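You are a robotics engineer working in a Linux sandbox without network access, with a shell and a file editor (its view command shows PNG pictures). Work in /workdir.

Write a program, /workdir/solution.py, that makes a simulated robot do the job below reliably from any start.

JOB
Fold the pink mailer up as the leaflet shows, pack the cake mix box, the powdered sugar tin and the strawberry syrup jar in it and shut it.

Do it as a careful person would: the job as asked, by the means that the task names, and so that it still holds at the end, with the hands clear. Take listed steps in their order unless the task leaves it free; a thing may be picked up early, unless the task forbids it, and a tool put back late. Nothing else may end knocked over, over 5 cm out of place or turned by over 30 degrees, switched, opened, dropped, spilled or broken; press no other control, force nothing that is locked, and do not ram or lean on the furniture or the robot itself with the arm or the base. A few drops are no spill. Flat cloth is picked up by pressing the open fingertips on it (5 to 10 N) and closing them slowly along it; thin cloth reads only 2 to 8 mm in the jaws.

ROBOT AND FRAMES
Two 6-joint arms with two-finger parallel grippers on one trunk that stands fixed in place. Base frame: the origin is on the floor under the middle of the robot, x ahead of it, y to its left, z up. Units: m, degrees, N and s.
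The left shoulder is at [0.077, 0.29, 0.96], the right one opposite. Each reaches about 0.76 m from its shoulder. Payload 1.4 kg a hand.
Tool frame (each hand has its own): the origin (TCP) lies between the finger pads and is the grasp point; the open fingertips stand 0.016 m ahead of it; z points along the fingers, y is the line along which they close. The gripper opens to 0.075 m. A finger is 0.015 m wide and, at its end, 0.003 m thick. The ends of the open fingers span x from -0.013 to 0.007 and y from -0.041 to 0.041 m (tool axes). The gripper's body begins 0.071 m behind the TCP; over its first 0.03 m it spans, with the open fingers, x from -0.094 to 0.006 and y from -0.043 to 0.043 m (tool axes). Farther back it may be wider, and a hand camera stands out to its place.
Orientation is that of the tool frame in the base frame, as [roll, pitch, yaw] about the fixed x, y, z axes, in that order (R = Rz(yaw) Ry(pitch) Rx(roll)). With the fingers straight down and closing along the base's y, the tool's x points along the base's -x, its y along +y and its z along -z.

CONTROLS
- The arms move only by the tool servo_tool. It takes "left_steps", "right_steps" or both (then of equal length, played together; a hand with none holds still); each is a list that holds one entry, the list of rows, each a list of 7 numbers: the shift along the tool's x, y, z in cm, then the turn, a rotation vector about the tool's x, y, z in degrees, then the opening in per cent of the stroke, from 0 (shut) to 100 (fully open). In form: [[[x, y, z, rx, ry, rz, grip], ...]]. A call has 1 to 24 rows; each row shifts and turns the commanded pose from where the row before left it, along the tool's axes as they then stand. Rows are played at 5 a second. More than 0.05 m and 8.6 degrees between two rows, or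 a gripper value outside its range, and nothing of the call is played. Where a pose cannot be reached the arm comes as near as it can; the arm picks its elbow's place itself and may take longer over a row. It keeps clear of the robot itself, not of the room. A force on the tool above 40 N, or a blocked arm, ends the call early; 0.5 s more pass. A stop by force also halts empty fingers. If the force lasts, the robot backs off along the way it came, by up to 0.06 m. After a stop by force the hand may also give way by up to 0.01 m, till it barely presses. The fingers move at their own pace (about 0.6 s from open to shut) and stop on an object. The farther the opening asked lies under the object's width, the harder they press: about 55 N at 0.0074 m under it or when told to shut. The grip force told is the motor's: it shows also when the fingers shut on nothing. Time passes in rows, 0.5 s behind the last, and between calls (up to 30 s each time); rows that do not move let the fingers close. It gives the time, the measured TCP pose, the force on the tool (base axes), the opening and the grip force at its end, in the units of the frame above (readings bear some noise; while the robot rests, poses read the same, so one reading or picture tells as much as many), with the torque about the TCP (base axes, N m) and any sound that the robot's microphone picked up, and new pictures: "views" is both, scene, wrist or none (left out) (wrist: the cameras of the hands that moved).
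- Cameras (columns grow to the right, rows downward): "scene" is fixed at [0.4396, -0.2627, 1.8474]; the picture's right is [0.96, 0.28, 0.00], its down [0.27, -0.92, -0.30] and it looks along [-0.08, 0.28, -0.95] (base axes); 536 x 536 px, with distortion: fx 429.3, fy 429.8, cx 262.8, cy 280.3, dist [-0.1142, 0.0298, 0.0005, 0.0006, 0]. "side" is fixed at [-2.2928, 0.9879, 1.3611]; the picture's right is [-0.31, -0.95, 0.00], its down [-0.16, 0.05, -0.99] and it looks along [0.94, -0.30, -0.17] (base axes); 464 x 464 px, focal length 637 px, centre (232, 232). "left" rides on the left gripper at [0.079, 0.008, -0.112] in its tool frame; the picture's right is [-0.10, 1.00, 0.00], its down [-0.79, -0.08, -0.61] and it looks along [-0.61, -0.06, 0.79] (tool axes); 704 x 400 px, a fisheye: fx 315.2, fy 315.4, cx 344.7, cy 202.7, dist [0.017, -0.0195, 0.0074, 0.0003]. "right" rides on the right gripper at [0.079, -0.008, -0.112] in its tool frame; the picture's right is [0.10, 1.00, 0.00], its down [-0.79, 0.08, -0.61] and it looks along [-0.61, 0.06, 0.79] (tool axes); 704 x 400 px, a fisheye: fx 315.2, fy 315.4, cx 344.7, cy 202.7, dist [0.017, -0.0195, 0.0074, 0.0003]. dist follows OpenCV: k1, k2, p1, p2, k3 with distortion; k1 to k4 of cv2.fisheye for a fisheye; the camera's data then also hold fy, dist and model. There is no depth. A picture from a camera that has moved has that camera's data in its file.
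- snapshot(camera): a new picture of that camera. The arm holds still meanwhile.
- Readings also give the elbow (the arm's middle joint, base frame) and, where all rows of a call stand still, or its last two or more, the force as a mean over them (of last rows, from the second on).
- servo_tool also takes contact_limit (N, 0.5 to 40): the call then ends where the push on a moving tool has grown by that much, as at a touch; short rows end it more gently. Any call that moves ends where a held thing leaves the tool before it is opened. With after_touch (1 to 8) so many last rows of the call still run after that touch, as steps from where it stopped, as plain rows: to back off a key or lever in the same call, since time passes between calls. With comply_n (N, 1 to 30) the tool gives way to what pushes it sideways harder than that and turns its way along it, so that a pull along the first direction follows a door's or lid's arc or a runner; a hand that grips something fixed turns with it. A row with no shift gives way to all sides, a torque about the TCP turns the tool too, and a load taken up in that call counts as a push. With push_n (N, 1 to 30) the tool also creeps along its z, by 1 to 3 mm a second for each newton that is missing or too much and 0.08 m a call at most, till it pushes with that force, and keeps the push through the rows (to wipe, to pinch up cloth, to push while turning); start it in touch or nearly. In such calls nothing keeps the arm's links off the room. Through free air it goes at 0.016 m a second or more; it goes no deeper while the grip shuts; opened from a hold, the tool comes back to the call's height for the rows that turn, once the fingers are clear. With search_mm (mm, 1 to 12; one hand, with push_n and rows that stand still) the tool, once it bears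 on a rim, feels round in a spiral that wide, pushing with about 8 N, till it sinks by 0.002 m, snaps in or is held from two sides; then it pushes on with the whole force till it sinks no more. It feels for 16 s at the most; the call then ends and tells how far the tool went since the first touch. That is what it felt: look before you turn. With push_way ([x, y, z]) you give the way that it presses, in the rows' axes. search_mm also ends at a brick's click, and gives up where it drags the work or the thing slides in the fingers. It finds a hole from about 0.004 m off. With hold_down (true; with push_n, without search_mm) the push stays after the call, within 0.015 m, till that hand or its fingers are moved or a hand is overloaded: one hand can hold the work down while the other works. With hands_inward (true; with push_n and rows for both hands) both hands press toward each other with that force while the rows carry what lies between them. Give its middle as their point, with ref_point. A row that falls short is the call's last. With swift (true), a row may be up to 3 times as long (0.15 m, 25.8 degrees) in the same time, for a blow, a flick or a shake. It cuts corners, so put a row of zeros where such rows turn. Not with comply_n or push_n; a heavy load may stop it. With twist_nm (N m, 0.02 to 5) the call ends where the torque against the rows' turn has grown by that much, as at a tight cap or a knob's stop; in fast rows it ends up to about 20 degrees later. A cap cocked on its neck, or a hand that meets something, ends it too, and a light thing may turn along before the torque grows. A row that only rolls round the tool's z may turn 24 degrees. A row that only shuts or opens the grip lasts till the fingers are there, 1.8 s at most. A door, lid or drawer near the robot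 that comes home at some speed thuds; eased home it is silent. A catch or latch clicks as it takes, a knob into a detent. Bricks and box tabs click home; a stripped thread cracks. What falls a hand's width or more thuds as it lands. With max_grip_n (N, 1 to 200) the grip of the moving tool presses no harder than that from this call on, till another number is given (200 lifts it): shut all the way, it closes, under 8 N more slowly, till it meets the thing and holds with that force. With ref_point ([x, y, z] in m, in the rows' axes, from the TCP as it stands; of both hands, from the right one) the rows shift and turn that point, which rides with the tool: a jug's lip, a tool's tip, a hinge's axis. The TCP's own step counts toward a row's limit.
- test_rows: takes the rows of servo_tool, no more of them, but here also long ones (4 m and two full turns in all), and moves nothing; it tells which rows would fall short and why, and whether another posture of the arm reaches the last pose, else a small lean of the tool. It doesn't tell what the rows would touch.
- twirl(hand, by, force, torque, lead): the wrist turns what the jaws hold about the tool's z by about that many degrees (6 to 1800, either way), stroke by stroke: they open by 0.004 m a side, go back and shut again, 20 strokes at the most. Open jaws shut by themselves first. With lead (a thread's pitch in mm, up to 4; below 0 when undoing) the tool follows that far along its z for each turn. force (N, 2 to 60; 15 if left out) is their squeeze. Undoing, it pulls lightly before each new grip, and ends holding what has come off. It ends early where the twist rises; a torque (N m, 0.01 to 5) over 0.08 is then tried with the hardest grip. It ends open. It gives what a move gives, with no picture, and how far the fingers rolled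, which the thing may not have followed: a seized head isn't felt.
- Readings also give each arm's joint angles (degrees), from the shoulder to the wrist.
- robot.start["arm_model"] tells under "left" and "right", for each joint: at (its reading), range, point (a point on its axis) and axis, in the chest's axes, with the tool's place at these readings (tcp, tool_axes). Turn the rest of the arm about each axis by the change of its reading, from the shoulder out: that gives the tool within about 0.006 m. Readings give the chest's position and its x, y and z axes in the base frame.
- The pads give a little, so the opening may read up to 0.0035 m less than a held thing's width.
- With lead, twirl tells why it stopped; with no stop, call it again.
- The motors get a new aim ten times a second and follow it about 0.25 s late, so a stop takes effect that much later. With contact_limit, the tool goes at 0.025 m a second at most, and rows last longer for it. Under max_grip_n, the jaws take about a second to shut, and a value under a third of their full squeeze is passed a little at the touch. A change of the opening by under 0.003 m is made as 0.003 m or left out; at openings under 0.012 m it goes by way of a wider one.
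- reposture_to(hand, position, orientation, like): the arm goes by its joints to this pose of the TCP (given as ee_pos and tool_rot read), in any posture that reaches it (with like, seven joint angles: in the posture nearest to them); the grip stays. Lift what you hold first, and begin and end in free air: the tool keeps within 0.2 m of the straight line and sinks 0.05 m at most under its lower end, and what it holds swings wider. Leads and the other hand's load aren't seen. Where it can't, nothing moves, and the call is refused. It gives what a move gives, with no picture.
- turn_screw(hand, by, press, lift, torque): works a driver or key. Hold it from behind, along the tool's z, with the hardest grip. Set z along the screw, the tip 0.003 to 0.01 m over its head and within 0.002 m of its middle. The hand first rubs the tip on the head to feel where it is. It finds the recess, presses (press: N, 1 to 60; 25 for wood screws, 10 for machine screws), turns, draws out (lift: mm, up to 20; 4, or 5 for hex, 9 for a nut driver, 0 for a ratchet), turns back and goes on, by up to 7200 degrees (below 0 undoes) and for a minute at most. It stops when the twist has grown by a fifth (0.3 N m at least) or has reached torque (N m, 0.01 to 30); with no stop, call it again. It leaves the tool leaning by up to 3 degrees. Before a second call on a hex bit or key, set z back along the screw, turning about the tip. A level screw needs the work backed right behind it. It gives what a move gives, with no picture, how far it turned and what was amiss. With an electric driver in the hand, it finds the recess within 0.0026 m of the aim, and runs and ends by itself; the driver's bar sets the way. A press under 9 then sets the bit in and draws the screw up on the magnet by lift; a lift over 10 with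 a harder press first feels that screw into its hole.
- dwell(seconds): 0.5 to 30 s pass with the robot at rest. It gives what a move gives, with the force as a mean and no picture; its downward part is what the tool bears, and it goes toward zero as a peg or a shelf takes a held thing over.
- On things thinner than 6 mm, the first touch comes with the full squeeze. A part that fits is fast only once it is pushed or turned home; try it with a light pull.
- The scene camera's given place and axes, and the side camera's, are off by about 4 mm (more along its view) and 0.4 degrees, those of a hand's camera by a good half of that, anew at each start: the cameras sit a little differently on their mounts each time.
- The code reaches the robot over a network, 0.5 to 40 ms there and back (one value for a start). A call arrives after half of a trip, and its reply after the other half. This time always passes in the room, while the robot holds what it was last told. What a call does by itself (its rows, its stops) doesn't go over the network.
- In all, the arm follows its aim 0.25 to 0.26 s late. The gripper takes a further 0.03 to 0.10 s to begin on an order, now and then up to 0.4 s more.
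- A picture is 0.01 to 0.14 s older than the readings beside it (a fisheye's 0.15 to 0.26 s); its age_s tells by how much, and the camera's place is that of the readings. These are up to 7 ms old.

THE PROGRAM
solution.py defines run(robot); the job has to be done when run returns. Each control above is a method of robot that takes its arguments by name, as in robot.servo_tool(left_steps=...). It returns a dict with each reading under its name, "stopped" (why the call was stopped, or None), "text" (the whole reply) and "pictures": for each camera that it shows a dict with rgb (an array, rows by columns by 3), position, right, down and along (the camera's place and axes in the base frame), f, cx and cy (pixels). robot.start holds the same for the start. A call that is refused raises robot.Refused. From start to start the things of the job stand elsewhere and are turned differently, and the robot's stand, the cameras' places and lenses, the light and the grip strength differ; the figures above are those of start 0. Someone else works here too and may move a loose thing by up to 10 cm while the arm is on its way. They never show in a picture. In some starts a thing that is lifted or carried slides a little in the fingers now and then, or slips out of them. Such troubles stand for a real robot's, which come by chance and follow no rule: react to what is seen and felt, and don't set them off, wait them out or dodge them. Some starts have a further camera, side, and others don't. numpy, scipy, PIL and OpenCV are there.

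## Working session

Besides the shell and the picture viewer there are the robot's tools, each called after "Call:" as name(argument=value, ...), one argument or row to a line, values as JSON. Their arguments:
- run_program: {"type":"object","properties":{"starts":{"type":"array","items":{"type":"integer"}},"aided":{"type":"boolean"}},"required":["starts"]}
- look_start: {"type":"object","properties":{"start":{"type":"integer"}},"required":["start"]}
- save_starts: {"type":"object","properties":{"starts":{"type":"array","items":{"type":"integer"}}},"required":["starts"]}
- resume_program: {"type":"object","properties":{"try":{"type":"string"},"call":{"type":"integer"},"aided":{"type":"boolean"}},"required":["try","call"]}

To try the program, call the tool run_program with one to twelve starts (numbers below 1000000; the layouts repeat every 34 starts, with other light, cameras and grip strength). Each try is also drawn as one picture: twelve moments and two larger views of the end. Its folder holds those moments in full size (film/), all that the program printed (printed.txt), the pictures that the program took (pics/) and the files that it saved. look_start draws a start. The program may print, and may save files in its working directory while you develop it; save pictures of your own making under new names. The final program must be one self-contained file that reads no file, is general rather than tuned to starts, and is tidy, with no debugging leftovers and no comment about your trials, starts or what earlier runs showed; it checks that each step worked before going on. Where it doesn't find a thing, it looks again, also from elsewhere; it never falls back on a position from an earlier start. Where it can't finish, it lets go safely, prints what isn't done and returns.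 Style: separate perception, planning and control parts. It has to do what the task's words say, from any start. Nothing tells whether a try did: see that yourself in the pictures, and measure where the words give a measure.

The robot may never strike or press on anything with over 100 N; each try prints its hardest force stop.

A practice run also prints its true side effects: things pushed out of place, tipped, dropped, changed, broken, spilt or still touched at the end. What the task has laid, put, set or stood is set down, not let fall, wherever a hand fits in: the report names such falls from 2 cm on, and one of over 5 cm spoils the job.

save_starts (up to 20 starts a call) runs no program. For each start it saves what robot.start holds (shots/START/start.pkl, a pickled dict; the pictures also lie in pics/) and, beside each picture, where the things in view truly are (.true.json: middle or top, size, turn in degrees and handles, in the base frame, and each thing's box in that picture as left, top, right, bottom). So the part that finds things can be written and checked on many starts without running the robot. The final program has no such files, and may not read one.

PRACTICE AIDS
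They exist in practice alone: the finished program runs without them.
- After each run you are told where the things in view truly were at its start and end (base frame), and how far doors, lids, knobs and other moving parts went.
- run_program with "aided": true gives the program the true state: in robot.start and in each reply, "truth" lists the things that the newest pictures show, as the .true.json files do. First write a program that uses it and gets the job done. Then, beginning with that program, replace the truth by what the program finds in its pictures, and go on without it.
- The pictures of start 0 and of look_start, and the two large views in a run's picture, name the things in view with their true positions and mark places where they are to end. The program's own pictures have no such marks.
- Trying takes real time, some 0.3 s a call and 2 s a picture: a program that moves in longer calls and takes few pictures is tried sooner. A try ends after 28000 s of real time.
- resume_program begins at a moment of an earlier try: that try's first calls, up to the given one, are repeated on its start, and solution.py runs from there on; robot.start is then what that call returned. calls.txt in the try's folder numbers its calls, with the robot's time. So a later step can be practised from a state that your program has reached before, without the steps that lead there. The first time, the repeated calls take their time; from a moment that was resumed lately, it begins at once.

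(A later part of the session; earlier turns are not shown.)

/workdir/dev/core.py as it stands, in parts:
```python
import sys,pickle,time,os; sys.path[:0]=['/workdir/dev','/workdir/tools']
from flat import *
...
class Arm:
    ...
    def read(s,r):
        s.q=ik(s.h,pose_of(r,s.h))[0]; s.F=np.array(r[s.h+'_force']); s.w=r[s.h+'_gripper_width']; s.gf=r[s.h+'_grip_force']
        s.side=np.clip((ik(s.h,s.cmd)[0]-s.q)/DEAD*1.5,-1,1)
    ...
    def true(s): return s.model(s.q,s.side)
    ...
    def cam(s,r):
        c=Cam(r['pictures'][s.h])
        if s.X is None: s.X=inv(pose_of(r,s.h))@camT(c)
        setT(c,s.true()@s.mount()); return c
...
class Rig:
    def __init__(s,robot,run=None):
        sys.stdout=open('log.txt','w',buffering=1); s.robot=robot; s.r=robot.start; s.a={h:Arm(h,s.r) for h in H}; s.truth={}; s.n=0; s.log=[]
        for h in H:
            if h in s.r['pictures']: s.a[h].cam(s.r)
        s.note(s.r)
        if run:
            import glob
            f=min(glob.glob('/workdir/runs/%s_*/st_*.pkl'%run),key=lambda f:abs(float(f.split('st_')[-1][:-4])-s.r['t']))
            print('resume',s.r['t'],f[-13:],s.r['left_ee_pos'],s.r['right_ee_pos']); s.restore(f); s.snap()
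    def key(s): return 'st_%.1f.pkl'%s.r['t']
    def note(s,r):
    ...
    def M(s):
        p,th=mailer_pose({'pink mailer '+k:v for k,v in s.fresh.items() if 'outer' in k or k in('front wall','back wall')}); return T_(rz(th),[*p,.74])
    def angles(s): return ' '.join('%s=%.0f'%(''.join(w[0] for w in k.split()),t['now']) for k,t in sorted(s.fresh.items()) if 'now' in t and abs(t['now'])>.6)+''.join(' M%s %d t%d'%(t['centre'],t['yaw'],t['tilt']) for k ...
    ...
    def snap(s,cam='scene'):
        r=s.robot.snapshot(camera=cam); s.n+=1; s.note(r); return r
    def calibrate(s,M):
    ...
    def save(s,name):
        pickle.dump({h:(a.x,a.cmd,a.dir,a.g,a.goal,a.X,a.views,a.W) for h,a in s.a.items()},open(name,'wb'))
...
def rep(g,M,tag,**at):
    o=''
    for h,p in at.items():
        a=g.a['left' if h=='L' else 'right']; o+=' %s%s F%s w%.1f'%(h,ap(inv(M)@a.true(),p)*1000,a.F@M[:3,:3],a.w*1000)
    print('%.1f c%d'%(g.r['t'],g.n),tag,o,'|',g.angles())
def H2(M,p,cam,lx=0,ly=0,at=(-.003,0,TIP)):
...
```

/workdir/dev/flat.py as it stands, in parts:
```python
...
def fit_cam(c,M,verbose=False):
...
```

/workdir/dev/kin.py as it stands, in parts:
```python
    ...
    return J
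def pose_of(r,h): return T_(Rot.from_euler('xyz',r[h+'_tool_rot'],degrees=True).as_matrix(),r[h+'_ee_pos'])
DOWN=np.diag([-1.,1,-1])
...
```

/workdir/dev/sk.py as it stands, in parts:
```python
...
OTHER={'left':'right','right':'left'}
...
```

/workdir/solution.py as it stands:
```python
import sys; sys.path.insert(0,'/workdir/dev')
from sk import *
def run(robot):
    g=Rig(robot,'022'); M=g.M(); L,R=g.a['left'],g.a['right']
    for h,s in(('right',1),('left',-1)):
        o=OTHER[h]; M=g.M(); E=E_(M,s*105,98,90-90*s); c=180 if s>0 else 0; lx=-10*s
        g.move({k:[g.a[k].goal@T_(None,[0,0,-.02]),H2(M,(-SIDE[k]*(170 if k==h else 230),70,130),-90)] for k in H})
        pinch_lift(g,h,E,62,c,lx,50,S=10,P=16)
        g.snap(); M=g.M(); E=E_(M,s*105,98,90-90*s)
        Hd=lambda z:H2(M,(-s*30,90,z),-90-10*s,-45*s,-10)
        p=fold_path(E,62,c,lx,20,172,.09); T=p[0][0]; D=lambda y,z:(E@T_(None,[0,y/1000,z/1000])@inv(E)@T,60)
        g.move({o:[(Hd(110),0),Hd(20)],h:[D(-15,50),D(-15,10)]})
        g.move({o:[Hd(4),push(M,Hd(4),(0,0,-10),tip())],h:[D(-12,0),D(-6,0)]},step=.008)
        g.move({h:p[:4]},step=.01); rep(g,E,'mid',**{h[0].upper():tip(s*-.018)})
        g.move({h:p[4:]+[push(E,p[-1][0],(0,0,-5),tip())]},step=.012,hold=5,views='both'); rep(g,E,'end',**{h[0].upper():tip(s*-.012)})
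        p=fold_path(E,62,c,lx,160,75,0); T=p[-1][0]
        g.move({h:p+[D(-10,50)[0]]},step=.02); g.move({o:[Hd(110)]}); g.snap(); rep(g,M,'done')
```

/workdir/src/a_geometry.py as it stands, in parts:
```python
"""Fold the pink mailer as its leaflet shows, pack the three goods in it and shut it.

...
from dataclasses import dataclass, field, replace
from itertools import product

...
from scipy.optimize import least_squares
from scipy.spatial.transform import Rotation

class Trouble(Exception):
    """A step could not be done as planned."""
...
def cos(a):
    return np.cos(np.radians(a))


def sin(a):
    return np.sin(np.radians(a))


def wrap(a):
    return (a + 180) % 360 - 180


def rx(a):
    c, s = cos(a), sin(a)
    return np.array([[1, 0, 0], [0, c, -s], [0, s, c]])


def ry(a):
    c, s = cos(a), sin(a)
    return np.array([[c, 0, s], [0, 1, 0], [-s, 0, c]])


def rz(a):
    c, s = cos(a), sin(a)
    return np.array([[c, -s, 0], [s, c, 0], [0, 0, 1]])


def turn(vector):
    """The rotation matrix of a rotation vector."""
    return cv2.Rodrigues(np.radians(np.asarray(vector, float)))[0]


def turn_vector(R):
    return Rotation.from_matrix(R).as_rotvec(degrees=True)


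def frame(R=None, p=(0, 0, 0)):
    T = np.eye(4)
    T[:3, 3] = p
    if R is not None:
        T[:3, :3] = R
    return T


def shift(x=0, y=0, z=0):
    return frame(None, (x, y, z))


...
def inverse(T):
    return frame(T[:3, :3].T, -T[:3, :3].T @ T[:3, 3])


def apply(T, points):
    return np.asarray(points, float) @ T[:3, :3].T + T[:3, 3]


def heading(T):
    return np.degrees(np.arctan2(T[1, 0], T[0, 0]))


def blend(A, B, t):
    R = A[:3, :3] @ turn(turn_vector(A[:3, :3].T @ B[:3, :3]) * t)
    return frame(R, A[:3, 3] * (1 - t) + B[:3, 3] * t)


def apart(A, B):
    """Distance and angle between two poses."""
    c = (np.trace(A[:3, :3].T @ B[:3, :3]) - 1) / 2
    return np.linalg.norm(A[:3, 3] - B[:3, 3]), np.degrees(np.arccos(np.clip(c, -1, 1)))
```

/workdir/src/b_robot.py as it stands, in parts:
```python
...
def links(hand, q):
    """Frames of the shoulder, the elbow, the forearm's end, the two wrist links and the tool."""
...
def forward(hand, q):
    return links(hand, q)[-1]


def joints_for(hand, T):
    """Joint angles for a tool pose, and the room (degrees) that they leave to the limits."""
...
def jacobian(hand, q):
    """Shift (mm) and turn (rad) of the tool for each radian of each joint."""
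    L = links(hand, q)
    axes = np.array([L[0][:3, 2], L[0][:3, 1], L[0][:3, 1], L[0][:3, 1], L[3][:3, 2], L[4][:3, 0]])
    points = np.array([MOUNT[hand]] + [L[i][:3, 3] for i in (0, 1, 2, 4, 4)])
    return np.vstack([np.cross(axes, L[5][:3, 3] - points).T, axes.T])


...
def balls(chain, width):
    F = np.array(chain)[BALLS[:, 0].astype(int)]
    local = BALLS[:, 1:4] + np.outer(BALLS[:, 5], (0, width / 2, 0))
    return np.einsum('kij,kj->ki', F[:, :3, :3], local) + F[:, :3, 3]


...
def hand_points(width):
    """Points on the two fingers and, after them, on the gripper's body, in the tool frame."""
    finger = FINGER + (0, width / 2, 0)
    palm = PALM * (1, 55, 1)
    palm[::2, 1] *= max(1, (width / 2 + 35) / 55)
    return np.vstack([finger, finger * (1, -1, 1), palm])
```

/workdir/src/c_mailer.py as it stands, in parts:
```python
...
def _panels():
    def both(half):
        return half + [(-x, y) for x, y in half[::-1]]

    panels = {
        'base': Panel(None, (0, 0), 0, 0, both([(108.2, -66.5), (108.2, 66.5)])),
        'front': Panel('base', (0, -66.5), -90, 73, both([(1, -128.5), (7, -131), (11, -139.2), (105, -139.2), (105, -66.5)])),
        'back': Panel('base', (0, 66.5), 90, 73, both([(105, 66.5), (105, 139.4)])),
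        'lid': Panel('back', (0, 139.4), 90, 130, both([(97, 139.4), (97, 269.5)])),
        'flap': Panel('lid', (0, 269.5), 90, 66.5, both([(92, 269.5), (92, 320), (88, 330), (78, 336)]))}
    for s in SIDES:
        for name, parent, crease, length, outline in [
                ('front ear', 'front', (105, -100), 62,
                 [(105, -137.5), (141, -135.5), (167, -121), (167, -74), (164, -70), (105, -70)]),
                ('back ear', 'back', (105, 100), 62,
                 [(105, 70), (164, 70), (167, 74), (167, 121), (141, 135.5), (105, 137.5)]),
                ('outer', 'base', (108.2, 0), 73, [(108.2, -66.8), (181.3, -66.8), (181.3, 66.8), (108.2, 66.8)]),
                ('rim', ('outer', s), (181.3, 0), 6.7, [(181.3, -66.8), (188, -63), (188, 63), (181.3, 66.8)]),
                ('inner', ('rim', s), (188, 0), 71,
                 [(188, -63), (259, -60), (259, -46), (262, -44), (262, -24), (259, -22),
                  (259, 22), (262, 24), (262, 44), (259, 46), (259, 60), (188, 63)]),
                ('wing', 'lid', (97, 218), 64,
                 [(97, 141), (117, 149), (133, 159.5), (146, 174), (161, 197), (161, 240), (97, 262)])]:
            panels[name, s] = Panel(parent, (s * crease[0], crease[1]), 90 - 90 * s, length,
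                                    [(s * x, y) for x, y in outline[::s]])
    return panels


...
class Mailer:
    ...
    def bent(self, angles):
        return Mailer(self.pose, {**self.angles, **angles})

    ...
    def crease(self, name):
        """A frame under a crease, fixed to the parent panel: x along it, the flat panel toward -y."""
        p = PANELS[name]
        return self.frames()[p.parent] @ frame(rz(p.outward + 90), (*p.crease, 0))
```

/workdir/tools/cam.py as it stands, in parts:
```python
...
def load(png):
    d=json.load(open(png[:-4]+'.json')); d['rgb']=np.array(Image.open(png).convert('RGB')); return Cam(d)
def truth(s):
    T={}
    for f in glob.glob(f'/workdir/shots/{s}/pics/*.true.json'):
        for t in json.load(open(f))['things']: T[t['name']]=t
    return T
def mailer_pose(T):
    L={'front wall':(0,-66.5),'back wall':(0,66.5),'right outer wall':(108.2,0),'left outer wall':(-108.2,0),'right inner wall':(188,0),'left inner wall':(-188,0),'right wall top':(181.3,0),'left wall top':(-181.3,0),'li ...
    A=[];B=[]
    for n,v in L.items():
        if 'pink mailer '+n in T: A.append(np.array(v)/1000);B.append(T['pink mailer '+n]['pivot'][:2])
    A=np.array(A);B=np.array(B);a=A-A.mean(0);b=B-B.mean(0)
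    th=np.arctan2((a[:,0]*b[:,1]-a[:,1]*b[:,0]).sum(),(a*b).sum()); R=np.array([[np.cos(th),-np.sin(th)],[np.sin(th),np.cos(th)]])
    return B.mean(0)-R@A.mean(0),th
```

```bash
cd /workdir; cat > src/e_planning.py <<'E'
# ---------------------------------------------------------------------------------------------
# Planning: poses, clearance, routes
# ---------------------------------------------------------------------------------------------

@dataclass
class Way:
    """A waypoint of one hand."""
    pose: np.ndarray
    width: float = 0
    force: np.ndarray = field(default_factory=lambda: np.zeros(3))     # pressed on the world, base axes
    at: np.ndarray = field(default_factory=tip)                        # where it acts, tool frame
    angles: dict = field(default_factory=dict)                         # creases as they then stand
    touch: tuple = ()                                                  # panels that the fingers may meet

    def moved(self, F, x=0, y=0, z=0):
        """The same waypoint, shifted along the axes of frame F and without force."""
        return replace(self, pose=shift(*F[:3, :3] @ (x, y, z)) @ self.pose, force=np.zeros(3))

    def pressing(self, F, force, at=None):
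        return replace(self, force=F[:3, :3] @ np.array(force, float), at=self.at if at is None else at)


def way(F, point, camera, lean=(0, 0), width=0, finger=0, **more):
    """Fingers down at a point of frame F. The camera lies toward the heading `camera`, and the hand's
    top leans by `lean` toward x and y. `finger` picks the tip that is placed: 1, -1, or 0 for the middle."""
    at = tip(finger * width / 2)
    R = turn((-lean[1], lean[0], 0)) @ rz(camera + 180) @ DOWN
    return Way(F @ frame(R, np.array(point) - R @ at), width, at=at, **more)


class Stance:
    """An arm at a waypoint, with what is needed to measure its clearance."""

    def __init__(self, arm, pose, width):
        self.q, self.room = arm.joints(pose)
        self.read = balls(links(arm.hand, self.q), width)
        self.true = balls(links(arm.hand, self.q + arm.offsets), width) + arm.base_error
        self.pose, self.width = pose, width

    def ease(self):
        """Room to the joint limits and to the trunk's plate: 1 is ample, 0 is none."""
        over = np.concatenate([self.read, self.true])[:, ::2] - (160, 868)
        plate = np.where(over.max(1) > 0, np.hypot(*np.maximum(over, 0).T), over.max(1)) - np.tile(RADII, 2)
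        return min(self.room / 7, (plate.min() + 4) / 14)

    def gap(self, other):
        """Room to the other arm, as the controller reckons it and as it truly is."""
        spans = [np.linalg.norm(a[:, None] - b, axis=-1) for a, b in ((self.read, other.read), (self.true, other.true))]
        return ((np.minimum(*spans) - RADII[:, None] - RADII).min() + 3) / 15

    def clearance(self, mailer, blocks=(), touch=(), wanted=12):
        """Room to the table, the mailer and the blocks, in parts of what is wanted."""
        hand = hand_points(self.width)
        points = np.vstack([apply(self.pose, hand), self.true[HAND_BALLS:]])
        radii = np.r_[np.zeros(len(hand)), RADII[HAND_BALLS:]]
        frames = np.array(list(mailer.frames().values()) + [b.pose for b in blocks])
        bounds = np.concatenate([BOUNDS] + [[[-b.size / 2, b.size / 2]] for b in blocks])
        local = (points - frames[:, None, :3, 3]) @ frames[:, :3, :3]
        gaps = np.linalg.norm(local - np.clip(local, bounds[:, :1], bounds[:, 1:]), axis=-1) - radii
        height = points[:, 2] - radii - TABLE - CARD
        if touch:
            fingers = np.arange(len(points)) < 2 * len(FINGER)
            flat = (frames[:, 2, 2] > 0.99) & (np.abs(frames[:, 2, 3] - TABLE) < 10)
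            met = [i for i, name in enumerate(NAMES) if name in touch or flat[i]]
            gaps[np.ix_(met, fingers)] = np.inf
            height[fingers] += np.where(hand[fingers[:len(hand)], 2] > -20, np.inf, 4)
        return min(gaps.min() - 3, height.min()) / wanted


@dataclass
class Block:
    """A box-shaped obstacle."""
    pose: np.ndarray
    size: np.ndarray


PARKED = {hand: way(np.eye(4), (250, 400 * s, 980), 180 + 20 * s) for hand, s in zip(HANDS, SIDES)}


class Planner:
    """Rates and chooses ways for the arms among the mailer and the blocks."""

    def __init__(self, arms):
        self.arms = arms
        self.mailer = None
        self.blocks = []

    def rate(self, hand, ways, beat=-np.inf):
        """The least room along the waypoints (1 at most), and their stances. Gives up below `beat`."""
        stances, worst = [], 1.0
        for w in ways:
            stances.append(Stance(self.arms[hand], w.pose, w.width))
            worst = min(worst, stances[-1].ease())
            if worst <= beat:
                return worst, stances
        for w, stance in zip(ways, stances):
            worst = min(worst, stance.clearance(self.mailer.bent(w.angles), self.blocks, w.touch))
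            if worst <= beat:
                break
        return worst, stances

    def best(self, options, beside=(), floor=0.0):
        """Of options (cost, hand, waypoints, ...), the one with the most room less its cost, and that
        value. `beside` are stances of the other arm."""
        chosen, value = None, floor - 1e-9
        for option in sorted(options, key=lambda o: o[0]):
            cost, hand, ways = option[:3]
            if 1 - cost <= value:
                break
            room, stances = self.rate(hand, ways, value + cost)
            if room - cost > value:
                room = min([room] + [a.gap(b) for a in stances for b in beside])
            if room - cost > value:
                chosen, value = option, room - cost
        return chosen, value

    def best_pair(self, workers, helpers):
        """The best worker's option, with the best of the options that helpers(option) offers the other hand."""
        rated = []
        for option in workers:
            room, stances = self.rate(option[1], option[2], option[0])
            if room > option[0]:
                rated.append((room - option[0], option, stances))
        chosen, value = None, 0.0
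        for own, option, stances in sorted(rated, key=lambda r: -r[0]):
            if own <= value:
                break
            helper, helps = self.best(helpers(option), stances, value + option[0])
            if helper:
                chosen, value = (option, helper), min(own, helps - option[0])
        return chosen, value

    def route(self, goals, wanted=20):
        """Waypoints that take the hands in `goals` there through free air: hand -> list, of equal lengths."""
        rng = np.random.default_rng(0)
        for extra in (0, 4, 9):
            nodes = {hand: self._stops(hand, goals.get(hand), extra, rng) for hand in HANDS}
            legs = {}
            path = self._search(nodes, lambda a, b: self._free(nodes, legs, a, b, wanted))
            if path:
                return {hand: [w for a, b in zip(path, path[1:]) for w in legs[hand, a[k], b[k]][0]]
                        for k, hand in enumerate(HANDS) if hand in goals}
        raise Trouble('no free route for the arms')

    def _stops(self, hand, goal, extra, rng):
        """Joint angles and widths of the start, the goal and places to pass by."""
        arm = self.arms[hand]
        ends = [arm.goal] + ([goal] if goal else [])
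        passes = []
        if goal:
            for end in ends:
                passes += [end.moved(np.eye(4), z=60), end.moved(end.pose, z=-50).moved(np.eye(4), z=110)]
            passes.append(replace(PARKED[hand], width=goal.width))
            for k in range(extra):
                near = blend(ends[k % 2].pose, PARKED[hand].pose, rng.uniform(0, 0.7))
                passes.append(Way(shift(*rng.normal((0, 0, 50), 50)) @ near, ends[k % 2].width))
        stops = [(*arm.joints(w.pose), w.width) for w in ends + passes]
        return [(q, width) for k, (q, room, width) in enumerate(stops) if k < len(ends) or room > 3]

    @staticmethod
    def _search(nodes, free):
        """Shortest path over pairs of stops; legs are tested only when they are about to be used."""
        Q = [np.array([q for q, _ in nodes[hand]]) for hand in HANDS]
        cost = [np.abs((q[:, None] - q) * (1, 1, 1, .6, .6, .4)).max(-1) for q in Q]
        pairs = list(product(*(range(len(q)) for q in Q)))
        goal = tuple(min(1, len(q) - 1) for q in Q)

        def length(a, b):
            parts = [cost[k][a[k], b[k]] for k in (0, 1)]
            return max(parts) + 0.3 * min(parts) + 0.05

        queue, seen = [(0, 0, [(0, 0)])], set()
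        while queue:
            _, gone, path = heappop(queue)
            if path[-1] in seen or (len(path) > 1 and not free(*path[-2:])):
                continue
            if path[-1] == goal:
                return path
            seen.add(path[-1])
            for pair in pairs:
                if pair not in seen:
                    far = gone + length(path[-1], pair)
                    heappush(queue, (far + length(pair, goal), far, path + [pair]))
        return None

    def _free(self, nodes, legs, a, b, wanted, count=12):
        for k, hand in enumerate(HANDS):
            if (hand, a[k], b[k]) not in legs:
                arm, (qa, wa), (qb, wb) = self.arms[hand], nodes[hand][a[k]], nodes[hand][b[k]]
                ways = [Way(arm.pose_at(qa + (qb - qa) * t), wa + (wb - wa) * t) for t in np.linspace(0, 1, count + 1)]
                stances = [Stance(arm, w.pose, w.width) for w in ways]
                ok = True
                if a[k] != b[k]:
                    rooms = [min(s.ease() * 2, s.clearance(self.mailer, self.blocks, (), wanted)) for s in stances]
                    ok = self._keeps(rooms, a[k] == 0, b[k] == 1)
                legs[hand, a[k], b[k]] = ways[1:], stances, ok
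        (_, left, left_ok), (_, right, right_ok) = (legs[hand, a[k], b[k]] for k, hand in enumerate(HANDS))
        return left_ok and right_ok and self._keeps([l.gap(r) * 0.7 for l, r in zip(left, right)], True, True)

    @staticmethod
    def _keeps(rooms, from_start, to_goal):
        """Whether a leg keeps its room; next to the route's ends it may have as little as they have."""
        needed = np.ones(len(rooms))
        fade = np.linspace(0, 1.5, len(rooms))
        if from_start:
            needed = np.minimum(needed, rooms[0] - 0.1 + fade)
        if to_goal:
            needed = np.minimum(needed, rooms[-1] - 0.1 + fade[::-1])
        return bool((np.array(rooms) >= needed).all())
E
sed -i 's/^from itertools import product/from heapq import heappop, heappush\nfrom itertools import product/' src/a_geometry.py
cat > src/f_control.py <<'E'
# ---------------------------------------------------------------------------------------------
# Control
# ---------------------------------------------------------------------------------------------

STIFFNESS = np.array([80, 80, 80, 10, 10, 10.]) * 1000      # N mm for each radian
BACKLASH = np.radians([.2, .12, .07, .08, .15, .04])
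SAG = np.radians([0, -.18, -.22, 0, 0, 0])
MAX_ROWS = 24


class Stopped(Trouble):
    """A move ended before its last row."""


def read_pose(reply, hand):
    R = Rotation.from_euler('xyz', reply[hand + '_tool_rot'], degrees=True).as_matrix()
    return frame(R, np.array(reply[hand + '_ee_pos']) * 1000)


class Arm:
    """One arm: its readings, what it was last told, and the errors between readings and truth."""

    def __init__(self, hand, reply):
        self.hand = hand
        self.errors = np.zeros(15)          # joint offsets, shift of the base, shift and turn of the camera
        self.command = read_pose(reply, hand)
        self.sense = np.zeros(6)            # the way in which each joint last moved
        self.trim = np.zeros(6)
        self.read(reply)
        self.goal = Way(self.pose(), self.width)

    @property
    def offsets(self):
        return self.errors[:6]

    @property
    def base_error(self):
        return self.errors[6:9]

    def read(self, reply):
        self.q = joints_for(self.hand, read_pose(reply, self.hand))[0]
        self.force = np.array(reply[self.hand + '_force'])
        self.width = reply[self.hand + '_gripper_width'] * 1000
        lag = joints_for(self.hand, self.command)[0] - self.q
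        self.slack = BACKLASH * np.clip(1.5 * lag / self.friction(self.q), -1, 1)

    def pose_at(self, q, errors=None):
        errors = self.errors if errors is None else errors
        return shift(*errors[6:9]) @ forward(self.hand, q + errors[:6])

    def pose(self):
        """Where the tool truly is."""
        return self.pose_at(self.q - self.slack)

    def joints(self, pose):
        """The readings at which the tool truly has this pose, and their room to the limits."""
        q, room = joints_for(self.hand, shift(*-self.base_error) @ pose)
        q = q - self.offsets
        return q, min(room + 3, np.degrees(np.minimum(q - LOW, HIGH - q).min()), joints_for(self.hand, forward(self.hand, q))[1])

    def friction(self, q, load=0.0):
        """How far each joint trails its command; the shoulder's friction grows with its load (N mm)."""
        chain = links(self.hand, q)
        points = np.array([chain[1][:3, 3], chain[2][:3, 3], chain[4][:3, 3], apply(chain[5], (-40, 0, -100))])
        weight = 9.8 * np.array([1.25, .97, .4, .7]) @ (points - chain[0][:3, 3]) @ chain[0][:3, 0]
        return np.radians([.39, .53 + .097e-3 * abs(weight - load), .88, .78, .87, .8])

    def row(self, w):
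        """The row that leads to a waypoint, led on by the joints' friction and by the force to be applied."""
        q = self.joints(w.pose)[0]
        sense = np.clip(self.sense + (q - self.joints(self.goal.pose)[0]) / np.radians(.15), -1, 1)
        self.trim[sense * self.sense <= 0] = 0
        self.sense, self.goal = sense, w
        torques = jacobian(self.hand, q + self.offsets).T @ np.r_[w.force, np.cross(w.pose[:3, :3] @ w.at, w.force)]
        lead = sense * (self.friction(q, torques[1]) + BACKLASH) + SAG + self.trim + torques / STIFFNESS
        target = forward(self.hand, np.clip(q + lead, LOW, HIGH))
        distance, angle = apart(self.command, target)
        if max(distance / 49, angle / 8.5) > 1:
            target = blend(self.command, target, 1 / max(distance / 49, angle / 8.5))
        step, self.command = inverse(self.command) @ target, target
        return [float(v) for v in (*step[:3, 3] / 10, *turn_vector(step[:3, :3]), np.clip(w.width / OPEN * 100, 0, 100))]

    def miss(self):
        """By how much the goal's working point is missed."""
        return apply(self.goal.pose, self.goal.at) - apply(self.pose(), self.goal.at)

    def lean_into_error(self):
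        """Sets the lead of each joint that stands off its goal so that the next row takes it there."""
        error = self.joints(self.goal.pose)[0] - (self.q - self.slack)
        off = np.abs(error) > np.radians([.12, .12, .15, .25, .25, .4])
        short = off & (error * self.sense > 0.9 * np.abs(error))
        self.trim[short] += np.clip(0.8 * error[short], -.015, .015)
        self.trim[off & ~short] = 0
        self.sense[off] = np.sign(error[off])

    def forget_command(self, reply):
        self.command, self.sense, self.trim = read_pose(reply, self.hand), np.zeros(6), np.zeros(6)
        self.read(reply)
        self.goal = Way(self.pose(), self.goal.width)


def between(a, b, t):
    return replace(b, pose=blend(a.pose, b.pose, t), width=a.width + (b.width - a.width) * t,
                   force=a.force + (b.force - a.force) * t, at=a.at + (b.at - a.at) * t)


class Rig:
    """Moves the arms along waypoints."""

    def __init__(self, robot):
        self.robot = robot
        self.reply = robot.start
        self.arms = {hand: Arm(hand, self.reply) for hand in HANDS}

    def move(self, paths, step=15, hold=0, views=None, **options):
        """Plays paths (hand -> waypoints) together, in rows of `step` mm, then `hold` rows at rest."""
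        ways = self._divide(paths, step)
        count = len(next(iter(ways.values())))
        for first in range(0, count + hold, MAX_ROWS):
            last = min(first + MAX_ROWS, count + hold)
            rows = {hand + '_steps': [[self.arms[hand].row(w[min(k, count - 1)]) for k in range(first, last)]]
                    for hand, w in ways.items()}
            if views and last == count + hold:
                options['views'] = views
            self._take(self.robot.servo_tool(**rows, **options), paths)

    def _divide(self, paths, step):
        paths = {hand: [self.arms[hand].goal] + list(ways) for hand, ways in paths.items()}
        count = max(map(len, paths.values()))
        paths = {hand: ways + ways[-1:] * (count - len(ways)) for hand, ways in paths.items()}
        progress = [0]
        for k in range(count - 1):
            spans = [(*apart(w[k].pose, w[k + 1].pose), np.linalg.norm(w[k].force - w[k + 1].force)) for w in paths.values()]
            progress.append(progress[-1] + max((np.array(spans) / (step, min(0.3 * step, 6.5), 3)).max(), 1e-3))
        marks = np.linspace(0, progress[-1], int(np.ceil(progress[-1])) + 1)[1:]
        places = [(min(int(p), count - 2), p) for p in np.interp(marks, progress, range(count))]
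        return {hand: [between(w[k], w[k + 1], p - k) for k, p in places] for hand, w in paths.items()}

    def _take(self, reply, hands):
        self.reply = reply
        for arm in self.arms.values():
            arm.read(reply)
        if reply['stopped'] or 'short' in reply['text']:
            for hand in hands:
                self.arms[hand].forget_command(reply)
            raise Stopped(reply['stopped'] or 'a pose could not be reached')

    def settle(self, hands, within=1.5, tries=3):
        """Works off what friction leaves between the hands and their goals."""
        for _ in range(tries):
            off = [hand for hand in hands if np.linalg.norm(self.arms[hand].miss()) > within]
            if not off:
                return
            for hand in off:
                self.arms[hand].lean_into_error()
            self.move({hand: [self.arms[hand].goal] for hand in off})

    def grip(self, hand, width, force=200, hold=1):
        """Sets the jaws and leaves the arm as it is; gives the width that they reach."""
        arm = self.arms[hand]
        arm.goal = replace(arm.goal, width=width)
        self.move({hand: [arm.goal]}, hold=hold, max_grip_n=force)
        return arm.width
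E
cat > tools/build.py <<'E'
import glob,sys
src='\n\n'.join(open(f).read() for f in sorted(glob.glob('/workdir/src/*.py')))
open('/workdir/dev/sol.py','w').write(src)
if len(sys.argv)>1: open('/workdir/solution.py','w').write(src)
E
cat > dev/lab.py <<'E'
import sys,os,pickle,glob,time,copy,traceback
sys.path[:0]=['/workdir/dev','/workdir/tools']
for f in sorted(glob.glob('/workdir/src/*.py')): exec(compile(open(f).read(),f,'exec'))
from PIL import Image
np.set_printoptions(precision=1,suppress=True,linewidth=190)
TN={'front wall':'front','back wall':'back','lid':'lid','front flap':'flap','flap':'flap','lid flap':'flap','tuck flap':'flap'}
for s_,n_ in((1,'right'),(-1,'left')):
    for a_,b_ in(('front ear',)*2,('back ear',)*2,('outer wall','outer'),('wall top','rim'),('inner wall','inner'),('lid wing','wing'),('wing','wing')): TN[n_+' '+a_]=(b_,s_)
def short(n): return n[:2] if isinstance(n,str) else 'lr'[n[1]>0]+'.'+''.join(w[:2] for w in n[0].split())
def true_mailer(things,old=None):
    T={t['name'].replace('pink mailer ',''):t for t in things}; ang=dict(old.angles) if old else {}
    for k,t in T.items():
        if 'now' in t: ang[TN[k]]=t['now']
    A=[];B=[]
    for k,v in{'front wall':(0,-66.5),'back wall':(0,66.5),'right outer wall':(108.2,0),'left outer wall':(-108.2,0),'pink mailer':(0,0)}.items():
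        if k in T: A.append(v); B.append(np.array(T[k].get('pivot',T[k]['centre'])[:2])*1000)
    if len(A)<2: return Mailer(old.pose,ang) if old else None
    A=np.array(A);B=np.array(B);a=A-A.mean(0);b=B-B.mean(0)
    th=np.degrees(np.arctan2((a[:,0]*b[:,1]-a[:,1]*b[:,0]).sum(),(a*b).sum()))
    return Mailer(frame(rz(th),[*(B.mean(0)-rz(th)[:2,:2]@A.mean(0)),740]),ang)
def describe(m): return 'M(%.0f,%.0f,%.1f) '%(*m.pose[:2,3],heading(m.pose))+' '.join('%s=%.0f'%(short(k),v) for k,v in m.angles.items() if abs(v)>1.5)
class Tap:
    """wraps robot: keeps truth, numbers calls, saves pictures with state"""
    def __init__(s,robot): s.r=robot; s.start=robot.start; s.Refused=robot.Refused; s.m=None; s.n=0; s.things={}; s.rig=None; s.note(robot.start)
    def note(s,r):
        s.last=r
        if r.get('truth'):
            s.m=true_mailer(r['truth'],s.m); s.things.update({t['name']:t for t in r['truth']})
    def __getattr__(s,k):
        def f(**a):
            r=getattr(s.r,k)(**a); s.n+=k not in('snapshot','test_rows'); s.note(r) if k!='test_rows' else 0
            if k!='test_rows':
                if r['stopped'] or 'short' in r['text']: print('!!',r['t'],r['stopped'],[l[-110:] for l in r['text'].split('\n') if 'short' in l])
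                for l in r['text'].split('\n'):
                    if 'sound' in l or 'heard' in l or 'click' in l: print('    %.1f'%r['t'],l)
            return r
        return f
class LabRig(Rig):
    def _take(s,reply,hands):
        try: Rig._take(s,reply,hands)
        finally:
            pickle.dump((s.arms,s.robot.m,s.robot.n,getattr(s,'extra',None)),open('st_%.1f.pkl'%reply['t'],'wb'))
class Lab:
    def __init__(s,robot,run=None):
        sys.stdout=open('log.txt','w',buffering=1); s.robot=Tap(robot); s.rig=LabRig(s.robot)
        if run:
            t=robot.start['t']; f=min(glob.glob('/workdir/runs/%s_*/st_*.pkl'%run),key=lambda f:abs(float(f.split('st_')[-1][:-4])-t))
            s.rig.arms,s.robot.m,s.robot.n,s.rig.extra=pickle.load(open(f,'rb')); print('resume',t,f[-13:])
            for a in s.rig.arms.values(): a.read(robot.start)
        s.arms=s.rig.arms; s.plan=Planner(s.arms); s.move=s.rig.move; s.look()
    def look(s,names=None):
        s.robot.snapshot(camera='scene'); s.plan.mailer=s.robot.m; return s.robot.m
    def goto(s,goals,**k): s.move(s.plan.route(goals),step=40,**k)
    def say(s,tag,F=None,*hands):
        F=s.plan.mailer.pose if F is None else F; o=''
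        for h in hands:
            a=s.arms[h]; o+=' %s%s e%s F%s w%.1f'%(h[0].upper(),apply(inverse(F)@a.pose(),a.goal.at),-a.miss()@F[:3,:3],a.force@F[:3,:3],a.width)
        print('%.1f c%d'%(s.rig.reply['t'],s.robot.n),tag,o,'|',describe(s.robot.m))
    def shot(s,name,cams=HANDS):
        for h in cams:
            r=s.robot.snapshot(camera=h); a=s.arms[h]
            pickle.dump((r['pictures'][h],a.pose(),read_pose(r,h),a.errors,a.width,s.robot.m,{k:(b.pose(),b.width,b.q+b.offsets) for k,b in s.arms.items()}),open('shot_%s_%s.pkl'%(name,h),'wb'))
            Image.fromarray(r['pictures'][h]['rgb']).save('%s_%s.png'%(name,h))
    def calibrate(s):
        import flat,cam
        M=s.robot.m.pose.copy(); Mm=M.copy(); Mm[:3,3]/=1000; views={h:[] for h in HANDS}
        for it,(x,y,z,yaw,pit,rol) in enumerate([(360,160,870,29,0,0),(450,130,830,6,-17,6),(420,200,800,63,-11,-11),(330,130,810,69,-6,17),(300,200,860,6,-29,0),(420,170,850,-17,6,17)]):
            s.goto({h:Way(frame(rz(-k*yaw)@ry(pit)@rx(-k*rol)@DOWN,[x,M[1,3]*.5+k*y,z])) for h,k in zip(HANDS,SIDES)},hold=2,views='wrist')
            for h,a in s.arms.items():
                c=cam.Cam(s.rig.reply['pictures'][h]); X=inverse(read_pose(s.rig.reply,h))@frame(c.R,c.p*1000)
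                mount=lambda e:X@frame(turn(e[12:]),e[9:12]); U=a.pose()@mount(a.errors); c.R,c.p=U[:3,:3],U[:3,3]/1000
                T,g,_,_=flat.fit_cam(c,Mm); T[:3,3]*=1000
                if g.sum()>80: views[h].append((a.q-a.slack,T))
                pr=np.r_[[.06]*6,[20]*3,[2]*3,[.25]*3]; k=np.array([0,0,150])
                def f(e):
                    D=[inverse(a.pose_at(q,e)@mount(e))@T for q,T in views[h]]
                    return np.r_[np.ravel([np.r_[apply(d,k)-k,turn_vector(d[:3,:3])/.17] for d in D]),e/pr]
                o=least_squares(f,a.errors,loss='soft_l1',x_scale=pr); qg=a.joints(a.goal.pose)[0]; a.errors=o.x; a.goal=replace(a.goal,pose=a.pose_at(qg))
                if it==5: print(h,len(views[h]),np.sqrt((o.fun[:-15].reshape(-1,6)**2).mean(0)),np.degrees(o.x[:6]),o.x[6:])
def guarded(f):
    def run(robot):
        try: f(robot)
        except Exception: print(traceback.format_exc()[-700:])
    return run
def fake(x,y,yaw,angles={}):
    arms={}
    for h in HANDS:
        T=PARKED[h].pose; arms[h]=Arm(h,{h+'_tool_rot':Rotation.from_matrix(T[:3,:3]).as_euler('xyz',degrees=True),h+'_ee_pos':T[:3,3]/1000,h+'_force':[0,0,0],h+'_gripper_width':0})
    p=Planner(arms); p.mailer=Mailer(frame(rz(yaw),(x,y,740)),dict(angles)); return p
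E
cat > src/g_steps.py <<'E'
# ---------------------------------------------------------------------------------------------
# Planning: the moves of each step
# ---------------------------------------------------------------------------------------------

CREASE_MOMENT = {'front': 300, 'back ear': 90, 'inner': 170}     # N mm


def kind(name):
    return name if isinstance(name, str) else name[0]


def pinch_lift_ways(mailer, name, along, camera, lean, top):
    """Open jaws across a flat panel: hover, set down, and roll about the inner tip to `top` degrees."""
    E, length = mailer.crease(name), PANELS[name].length
    inner = -1 if camera == 0 else 1
    width = min(OPEN, length + 11)
    touch = (name,)
    down = way(E, (along, width - length - 7, CARD + 6 * abs(sin(lean))), camera, (lean, -2), width, inner, touch=touch)
    pivot = E @ shift(along, width - length - 7, CARD)
    rolled = [replace(down, pose=pivot @ frame(rx(-a)) @ inverse(pivot) @ down.pose, angles={name: a}) for a in (top / 2, top)]
    return [down.moved(E, z=45), down] + rolled


def pinch_lift_options(mailer, name, places, tops):
    return [(0.004 * abs(lean) + 0.015 * (tops[0] - top) + 0.02 * k, hand, pinch_lift_ways(mailer, name, along, camera, lean, top), top)
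            for hand, camera, lean, top, (k, along) in product(HANDS, (0, 180), (0, 15, -15, 30, -30), tops, enumerate(places))]


def scoop_ways(mailer, name, along, camera, lean, last):
    """The inner face of one finger comes down outside a lifted panel's edge and folds it to `last` degrees."""
    E, length, first = mailer.crease(name), PANELS[name].length, mailer.angle(name)
    outer = 1 if camera == 0 else -1
    force = CREASE_MOMENT[kind(name)] / length
    ways = []
    for a in np.linspace(first, last, 9):
        radius = length - np.interp(a, [10, 60, 90], [1, 10, 15])
        behind = a - np.interp(a, [10, 25, 60, 90], [5, 10, 4, 1.5])
        w = way(E, (along, -radius * cos(behind), CARD / 2 + radius * sin(behind)), camera,
                (lean, -np.interp(a, [10, 60, 120, 160], [15, 15, 5, 0])), np.interp(a, [10, 60, 90], [45, 35, 24]),
                outer, angles={name: a}, touch=(name,))
        inward, onward = np.interp(a, [10, 50, 80], [1.2, .8, 0]) * force, (a > first) * 0.85 * force
        ways.append(w.pressing(E, (0, inward * cos(a) + onward * sin(a), onward * cos(a) - inward * sin(a))))
    return [ways[0].moved(E, y=-13, z=50), ways[0].moved(E, y=-13)] + ways


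def hold_options(mailer, hand, places, states):
    """Shut fingertips that press on the card at one of the places while the creases pass through `states`."""
    options = []
    toward = np.degrees(np.arctan2(*apply(inverse(mailer.pose), MOUNT[hand])[1::-1]))
    leans = [(0, 0)] + list(product((22, 40), (0, 35, -35, 70, -70, 105, -105)))
    for (k, place), (tilt, side), camera in product(enumerate(places), leans, (0, 50, -50, 95, -95)):
        if tilt > 30 and abs(wrap(side - camera)) > 125:
            continue
        lean = tilt * cos(toward + side), tilt * sin(toward + side)
        down = way(mailer.pose, (*place, CARD + 4 * sin(tilt)), toward + camera, lean, touch=('base',))
        options.append((0.004 * tilt + 0.05 * k, hand, [down.moved(mailer.pose, z=45)] + [replace(down, angles=s) for s in states]))
    return options


def scoop_plan(planner, name, places, last, holds):
    mailer = planner.mailer
    states = [{name: a} for a in (mailer.angle(name), 90, 120, last)]
    workers = [(0.004 * abs(lean) + 0.02 * k, hand, scoop_ways(mailer, name, along, camera, lean, last), (along, camera, lean))
               for hand, camera, lean, (k, along) in product(HANDS, (0, 180), (0, 15, -15, 30, -30), enumerate(places))]
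    helpers = {hand: hold_options(mailer, hand, holds, states) for hand in HANDS}
    return planner.best_pair(workers, lambda option: helpers[OTHER[option[1]]])
E
cat > /tmp/t.py <<'E'
import sys; sys.path.insert(0,'/workdir/dev')
from lab import *
def d(p,w):
    T=inverse(p.mailer.pose)@w.pose; z=-T[:3,2]; t=np.degrees(np.arccos(z[2])); return '%s cam%.0f lean%s'%(apply(T,w.at)[:2],heading(T),z[:2]/max(np.hypot(*z[:2]),1e-9)*t)
for P in [(360,150,-73),(330,170,-78),(375,110,-60),(330,100,-70)]:
    print(P)
    for name,places,holds,ang,last in [('front',(30,-30,60,-60),[(0,22),(40,22),(-40,22),(80,22),(-80,22),(0,50),(60,50),(-60,50)],{},150),(('back ear',1),(0,),[(-30,80),(0,40),(-60,40),(60,0),(0,0)],{'front':80},150),(('back ear',-1),(0,),[(30,80),(0,40),(60,40),(-60,0),(0,0)],{'front':80},150),(('inner',1),(0,20,-20),None,{'front':80,('back ear',1):80,('front ear',1):80},0),(('inner',-1),(0,20,-20),None,{'front':80,('back ear',-1):80,('front ear',-1):80},0)]:
        p=fake(*P,ang); t=time.time(); o,v=p.best(pinch_lift_options(p.mailer,name,places,(50,40,32)))
        print('  ',name,'%.2f'%v,o and (o[1],o[3],d(p,o[2][1])),'%.1fs'%(time.time()-t))
        if holds:
            p.mailer.angles[name]=15; t=time.time(); o,v=scoop_plan(p,name,places,last,holds)
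            print('       %.2f'%v,o and (o[0][1],o[0][3],d(p,o[1][2][1])),'%.1fs'%(time.time()-t))
E
python3 /tmp/t.py
```

```text
(360, 150, -73)
   front 1.00 ('left', 50, '[ 30.  -71.5] cam180 lean[-0. -2.]') 0.0s
       0.47 ('right', (60, 0, 30), '[-0. 22.] cam-85 lean[-11.5  18.8]') 7.0s
   ('back ear', 1) 0.94 ('left', 50, '[101. 100.] cam-90 lean[  2. -15.]') 0.0s
       0.78 ('right', (0, 180, -30), '[-30.  80.] cam-39 lean[-15.2 -15.9]') 0.2s
   ('back ear', -1) 0.94 ('left', 50, '[-101.  100.] cam-90 lean[ -2. -15.]') 0.0s
       0.91 ('left', (0, 0, 0), '[30. 80.] cam44 lean[ 13.9 -17. ]') 0.1s
   ('inner', 1) 0.17 ('left', 32, '[191.  20.] cam90 lean[  2. -15.]') 0.3s
   ('inner', -1) 0.64 ('left', 32, '[-191.    0.] cam-90 lean[-2. 15.]') 0.2s
(330, 170, -78)
   front 0.38 ('left', 40, '[ 60.  -71.5] cam-180 lean[15. -2.]') 0.1s
       0.00 None 0.1s
   ('back ear', 1) 1.00 ('left', 50, '[101. 100.] cam-90 lean[ 2. -0.]') 0.0s
       0.78 ('right', (0, 180, -30), '[-30.  80.] cam-33 lean[-13.5 -17.4]') 0.2s
   ('back ear', -1) 1.00 ('left', 50, '[-101.  100.] cam-90 lean[-2.  0.]') 0.0s
       0.91 ('left', (0, 0, 0), '[30. 80.] cam53 lean[ 16.4 -14.7]') 0.1s
   ('inner', 1) 0.17 ('left', 32, '[191.  20.] cam90 lean[  2. -15.]') 0.4s
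   ('inner', -1) 0.64 ('left', 32, '[-191.   -0.] cam-90 lean[-2. 15.]') 0.2s
(375, 110, -60)
   front 1.00 ('left', 50, '[ 30.  -71.5] cam180 lean[-0. -2.]') 0.0s
       0.81 ('right', (30, 180, 0), '[-40.  22.] cam-150 lean[-16.6  14.5]') 6.3s
   ('back ear', 1) 0.66 ('left', 50, '[101. 100.] cam-91 lean[  2. -30.]') 0.0s
       0.78 ('right', (0, 180, -30), '[-30.  80.] cam-56 lean[-19.3 -10.6]') 0.2s
   ('back ear', -1) 0.94 ('left', 50, '[-101.  100.] cam-90 lean[ -2. -15.]') 0.0s
       0.86 ('left', (0, 0, 0), '[ 0. 40.] cam-120 lean[  8.4 -20.3]') 0.2s
   ('inner', 1) 0.09 ('right', 32, '[191.  20.] cam-91 lean[  2. -30.]') 0.2s
   ('inner', -1) 0.64 ('left', 32, '[-191.    0.] cam-90 lean[-2. 15.]') 0.2s
(330, 100, -70)
   front 0.96 ('left', 50, '[ 60.  -71.5] cam180 lean[-0. -2.]') 0.0s
       0.00 None 5.0s
   ('back ear', 1) 0.94 ('left', 50, '[101. 100.] cam-90 lean[  2. -15.]') 0.0s
       0.78 ('right', (0, 180, -30), '[-30.  80.] cam-52 lean[-18.4 -12.1]') 0.2s
   ('back ear', -1) 0.94 ('left', 50, '[-101.  100.] cam-90 lean[ -2. -15.]') 0.0s
       0.91 ('left', (0, 0, 0), '[30. 80.] cam-106 lean[ 12.9 -17.8]') 0.2s
   ('inner', 1) 0.10 ('right', 32, '[191.   0.] cam-90 lean[ 2. -0.]') 0.3s
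   ('inner', -1) 0.64 ('left', 32, '[-191.    0.] cam-90 lean[-2. 15.]') 0.1s
```

```bash
cd /workdir; python3 - <<'E'
import re
s=open('src/e_planning.py').read()
a=s.index('    def best(self'); b=s.index('    def route(')
s=s[:a]+'''    def best(self, options, beside=(), floor=0.0, rated=None):
        """Of options (cost, hand, waypoints, ...), the one with the most room less its cost, and that
        value. `beside` are stances of the other arm; `rated` keeps ratings from call to call."""
        chosen, value = None, floor
        rated = {} if rated is None else rated
        for option in sorted(options, key=lambda o: o[0]):
            cost, hand, ways = option[:3]
            if 1 - cost <= value:
                break
            if id(option) not in rated:
                rated[id(option)] = self.rate(hand, ways, value + cost if not beside else cost)
            room, stances = rated[id(option)]
            if beside and room - cost > value:
                room = min(room, arms_gap(stances, beside))
            if room - cost > value:
                chosen, value = option, room - cost
        return chosen, value

    def best_pair(self, workers, helpers):
        """The best of the workers' options together with one of the other hand's (hand -> options)."""
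        ranked, rated = [], {}
        for option in workers:
            room, stances = self.rate(option[1], option[2], option[0])
            if room > option[0]:
                ranked.append((room - option[0], option, stances))
        chosen, value = None, 0.0
        for own, option, stances in sorted(ranked, key=lambda r: -r[0]):
            if own <= value:
                break
            helper, helps = self.best(helpers[OTHER[option[1]]], stances, value + option[0], rated)
            if helper:
                chosen, value = (option, helper), min(own, helps - option[0])
        return chosen, value

'''+s[b:]
a=s.index('    def gap(self'); b=s.index('    def clearance(')
s=s[:a]+s[b:]
s=s.replace('''@dataclass
class Block:''','''def arms_gap(one, other):
    """Room between stances of the two arms, as the controller reckons it and as it truly is."""
    least = np.inf
    for side in ('read', 'true'):
        a, b = (np.vstack([getattr(s, side) for s in stances]) for stances in (one, other))
        least = min(least, (cdist(a, b) - np.tile(RADII, len(one))[:, None] - np.tile(RADII, len(other))).min())
    return (least + 3) / 15


@dataclass
class Block:''').replace('l.gap(r) * 0.7 for l, r in zip(left, right)','0.7 * arms_gap([a], [b]) for a, b in zip(left, right)')
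open('src/e_planning.py','w').write(s)
s=open('src/a_geometry.py').read().replace('from scipy.spatial.transform','from scipy.spatial.distance import cdist\nfrom scipy.spatial.transform'); open('src/a_geometry.py','w').write(s)
s=open('src/g_steps.py').read().replace('lambda option: helpers[OTHER[option[1]]]','helpers'); open('src/g_steps.py','w').write(s)
E
cat >> dev/lab.py <<'E'
def show(p,w):
    T=inverse(p.mailer.pose)@w.pose; z=-T[:3,2]; t=np.degrees(np.arccos(z[2])); return '%s cam%.0f lean%s'%(np.round(apply(T,w.at)).astype(int),heading(T),np.round(z[:2]/max(np.hypot(*z[:2]),1e-9)*t).astype(int))
E
cat > /tmp/t.py <<'E'
import sys; sys.path.insert(0,'/workdir/dev')
from lab import *
from multiprocessing import Pool
def f(P):
    p=fake(*P,{'front':18,('inner',1):20,('inner',-1):20}); o,v=scoop_plan(p,'front',(30,-30,60,-60),150,[(0,22),(35,22),(-35,22),(65,22),(-65,22)])
    return '%.2f'%v+(o[0][1][0] if o else ' ')
X=(320,350,380,410);Y=(50,100,150,200);W=(-90,-75,-60,-45,-30)
t=time.time(); R=Pool(2).map(f,[(x,y,w) for w in W for x in X for y in Y]); R=np.array(R).reshape(len(W),len(X),len(Y))
print('y',Y,time.time()-t)
for i,x in enumerate(X): print(x,' | '.join(' '.join(R[k,i]) for k in range(len(W))))
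E
OMP_NUM_THREADS=1 python3 /tmp/t.py
```

```text
y (50, 100, 150, 200) 50.67989420890808
320 0.00  0.00  0.00  0.00  | 0.00  0.00  0.00  0.00  | 0.82r 0.69r 0.54r 0.03r | 0.85r 0.87r 0.85r 0.35r | 0.84r 0.87r 0.84r 0.00 
350 0.00  0.00  0.00  0.00  | 0.03r 0.00  0.00  0.00  | 0.84r 0.80r 0.69r 0.70r | 0.87r 0.85r 0.85r 0.00  | 0.87r 0.87r 0.34r 0.00 
380 0.66r 0.67l 0.78l 0.76l | 0.70l 0.74r 0.74r 0.69r | 0.80r 0.81r 0.87r 0.35r | 0.87r 0.85r 0.00r 0.00  | 0.87r 0.77r 0.00  0.00 
410 0.71r 0.73r 0.78l 0.77l | 0.70l 0.75r 0.71r 0.71r | 0.84r 0.84r 0.61r 0.00  | 0.86r 0.55r 0.00  0.00  | 0.84r 0.78r 0.00  0.00 
```

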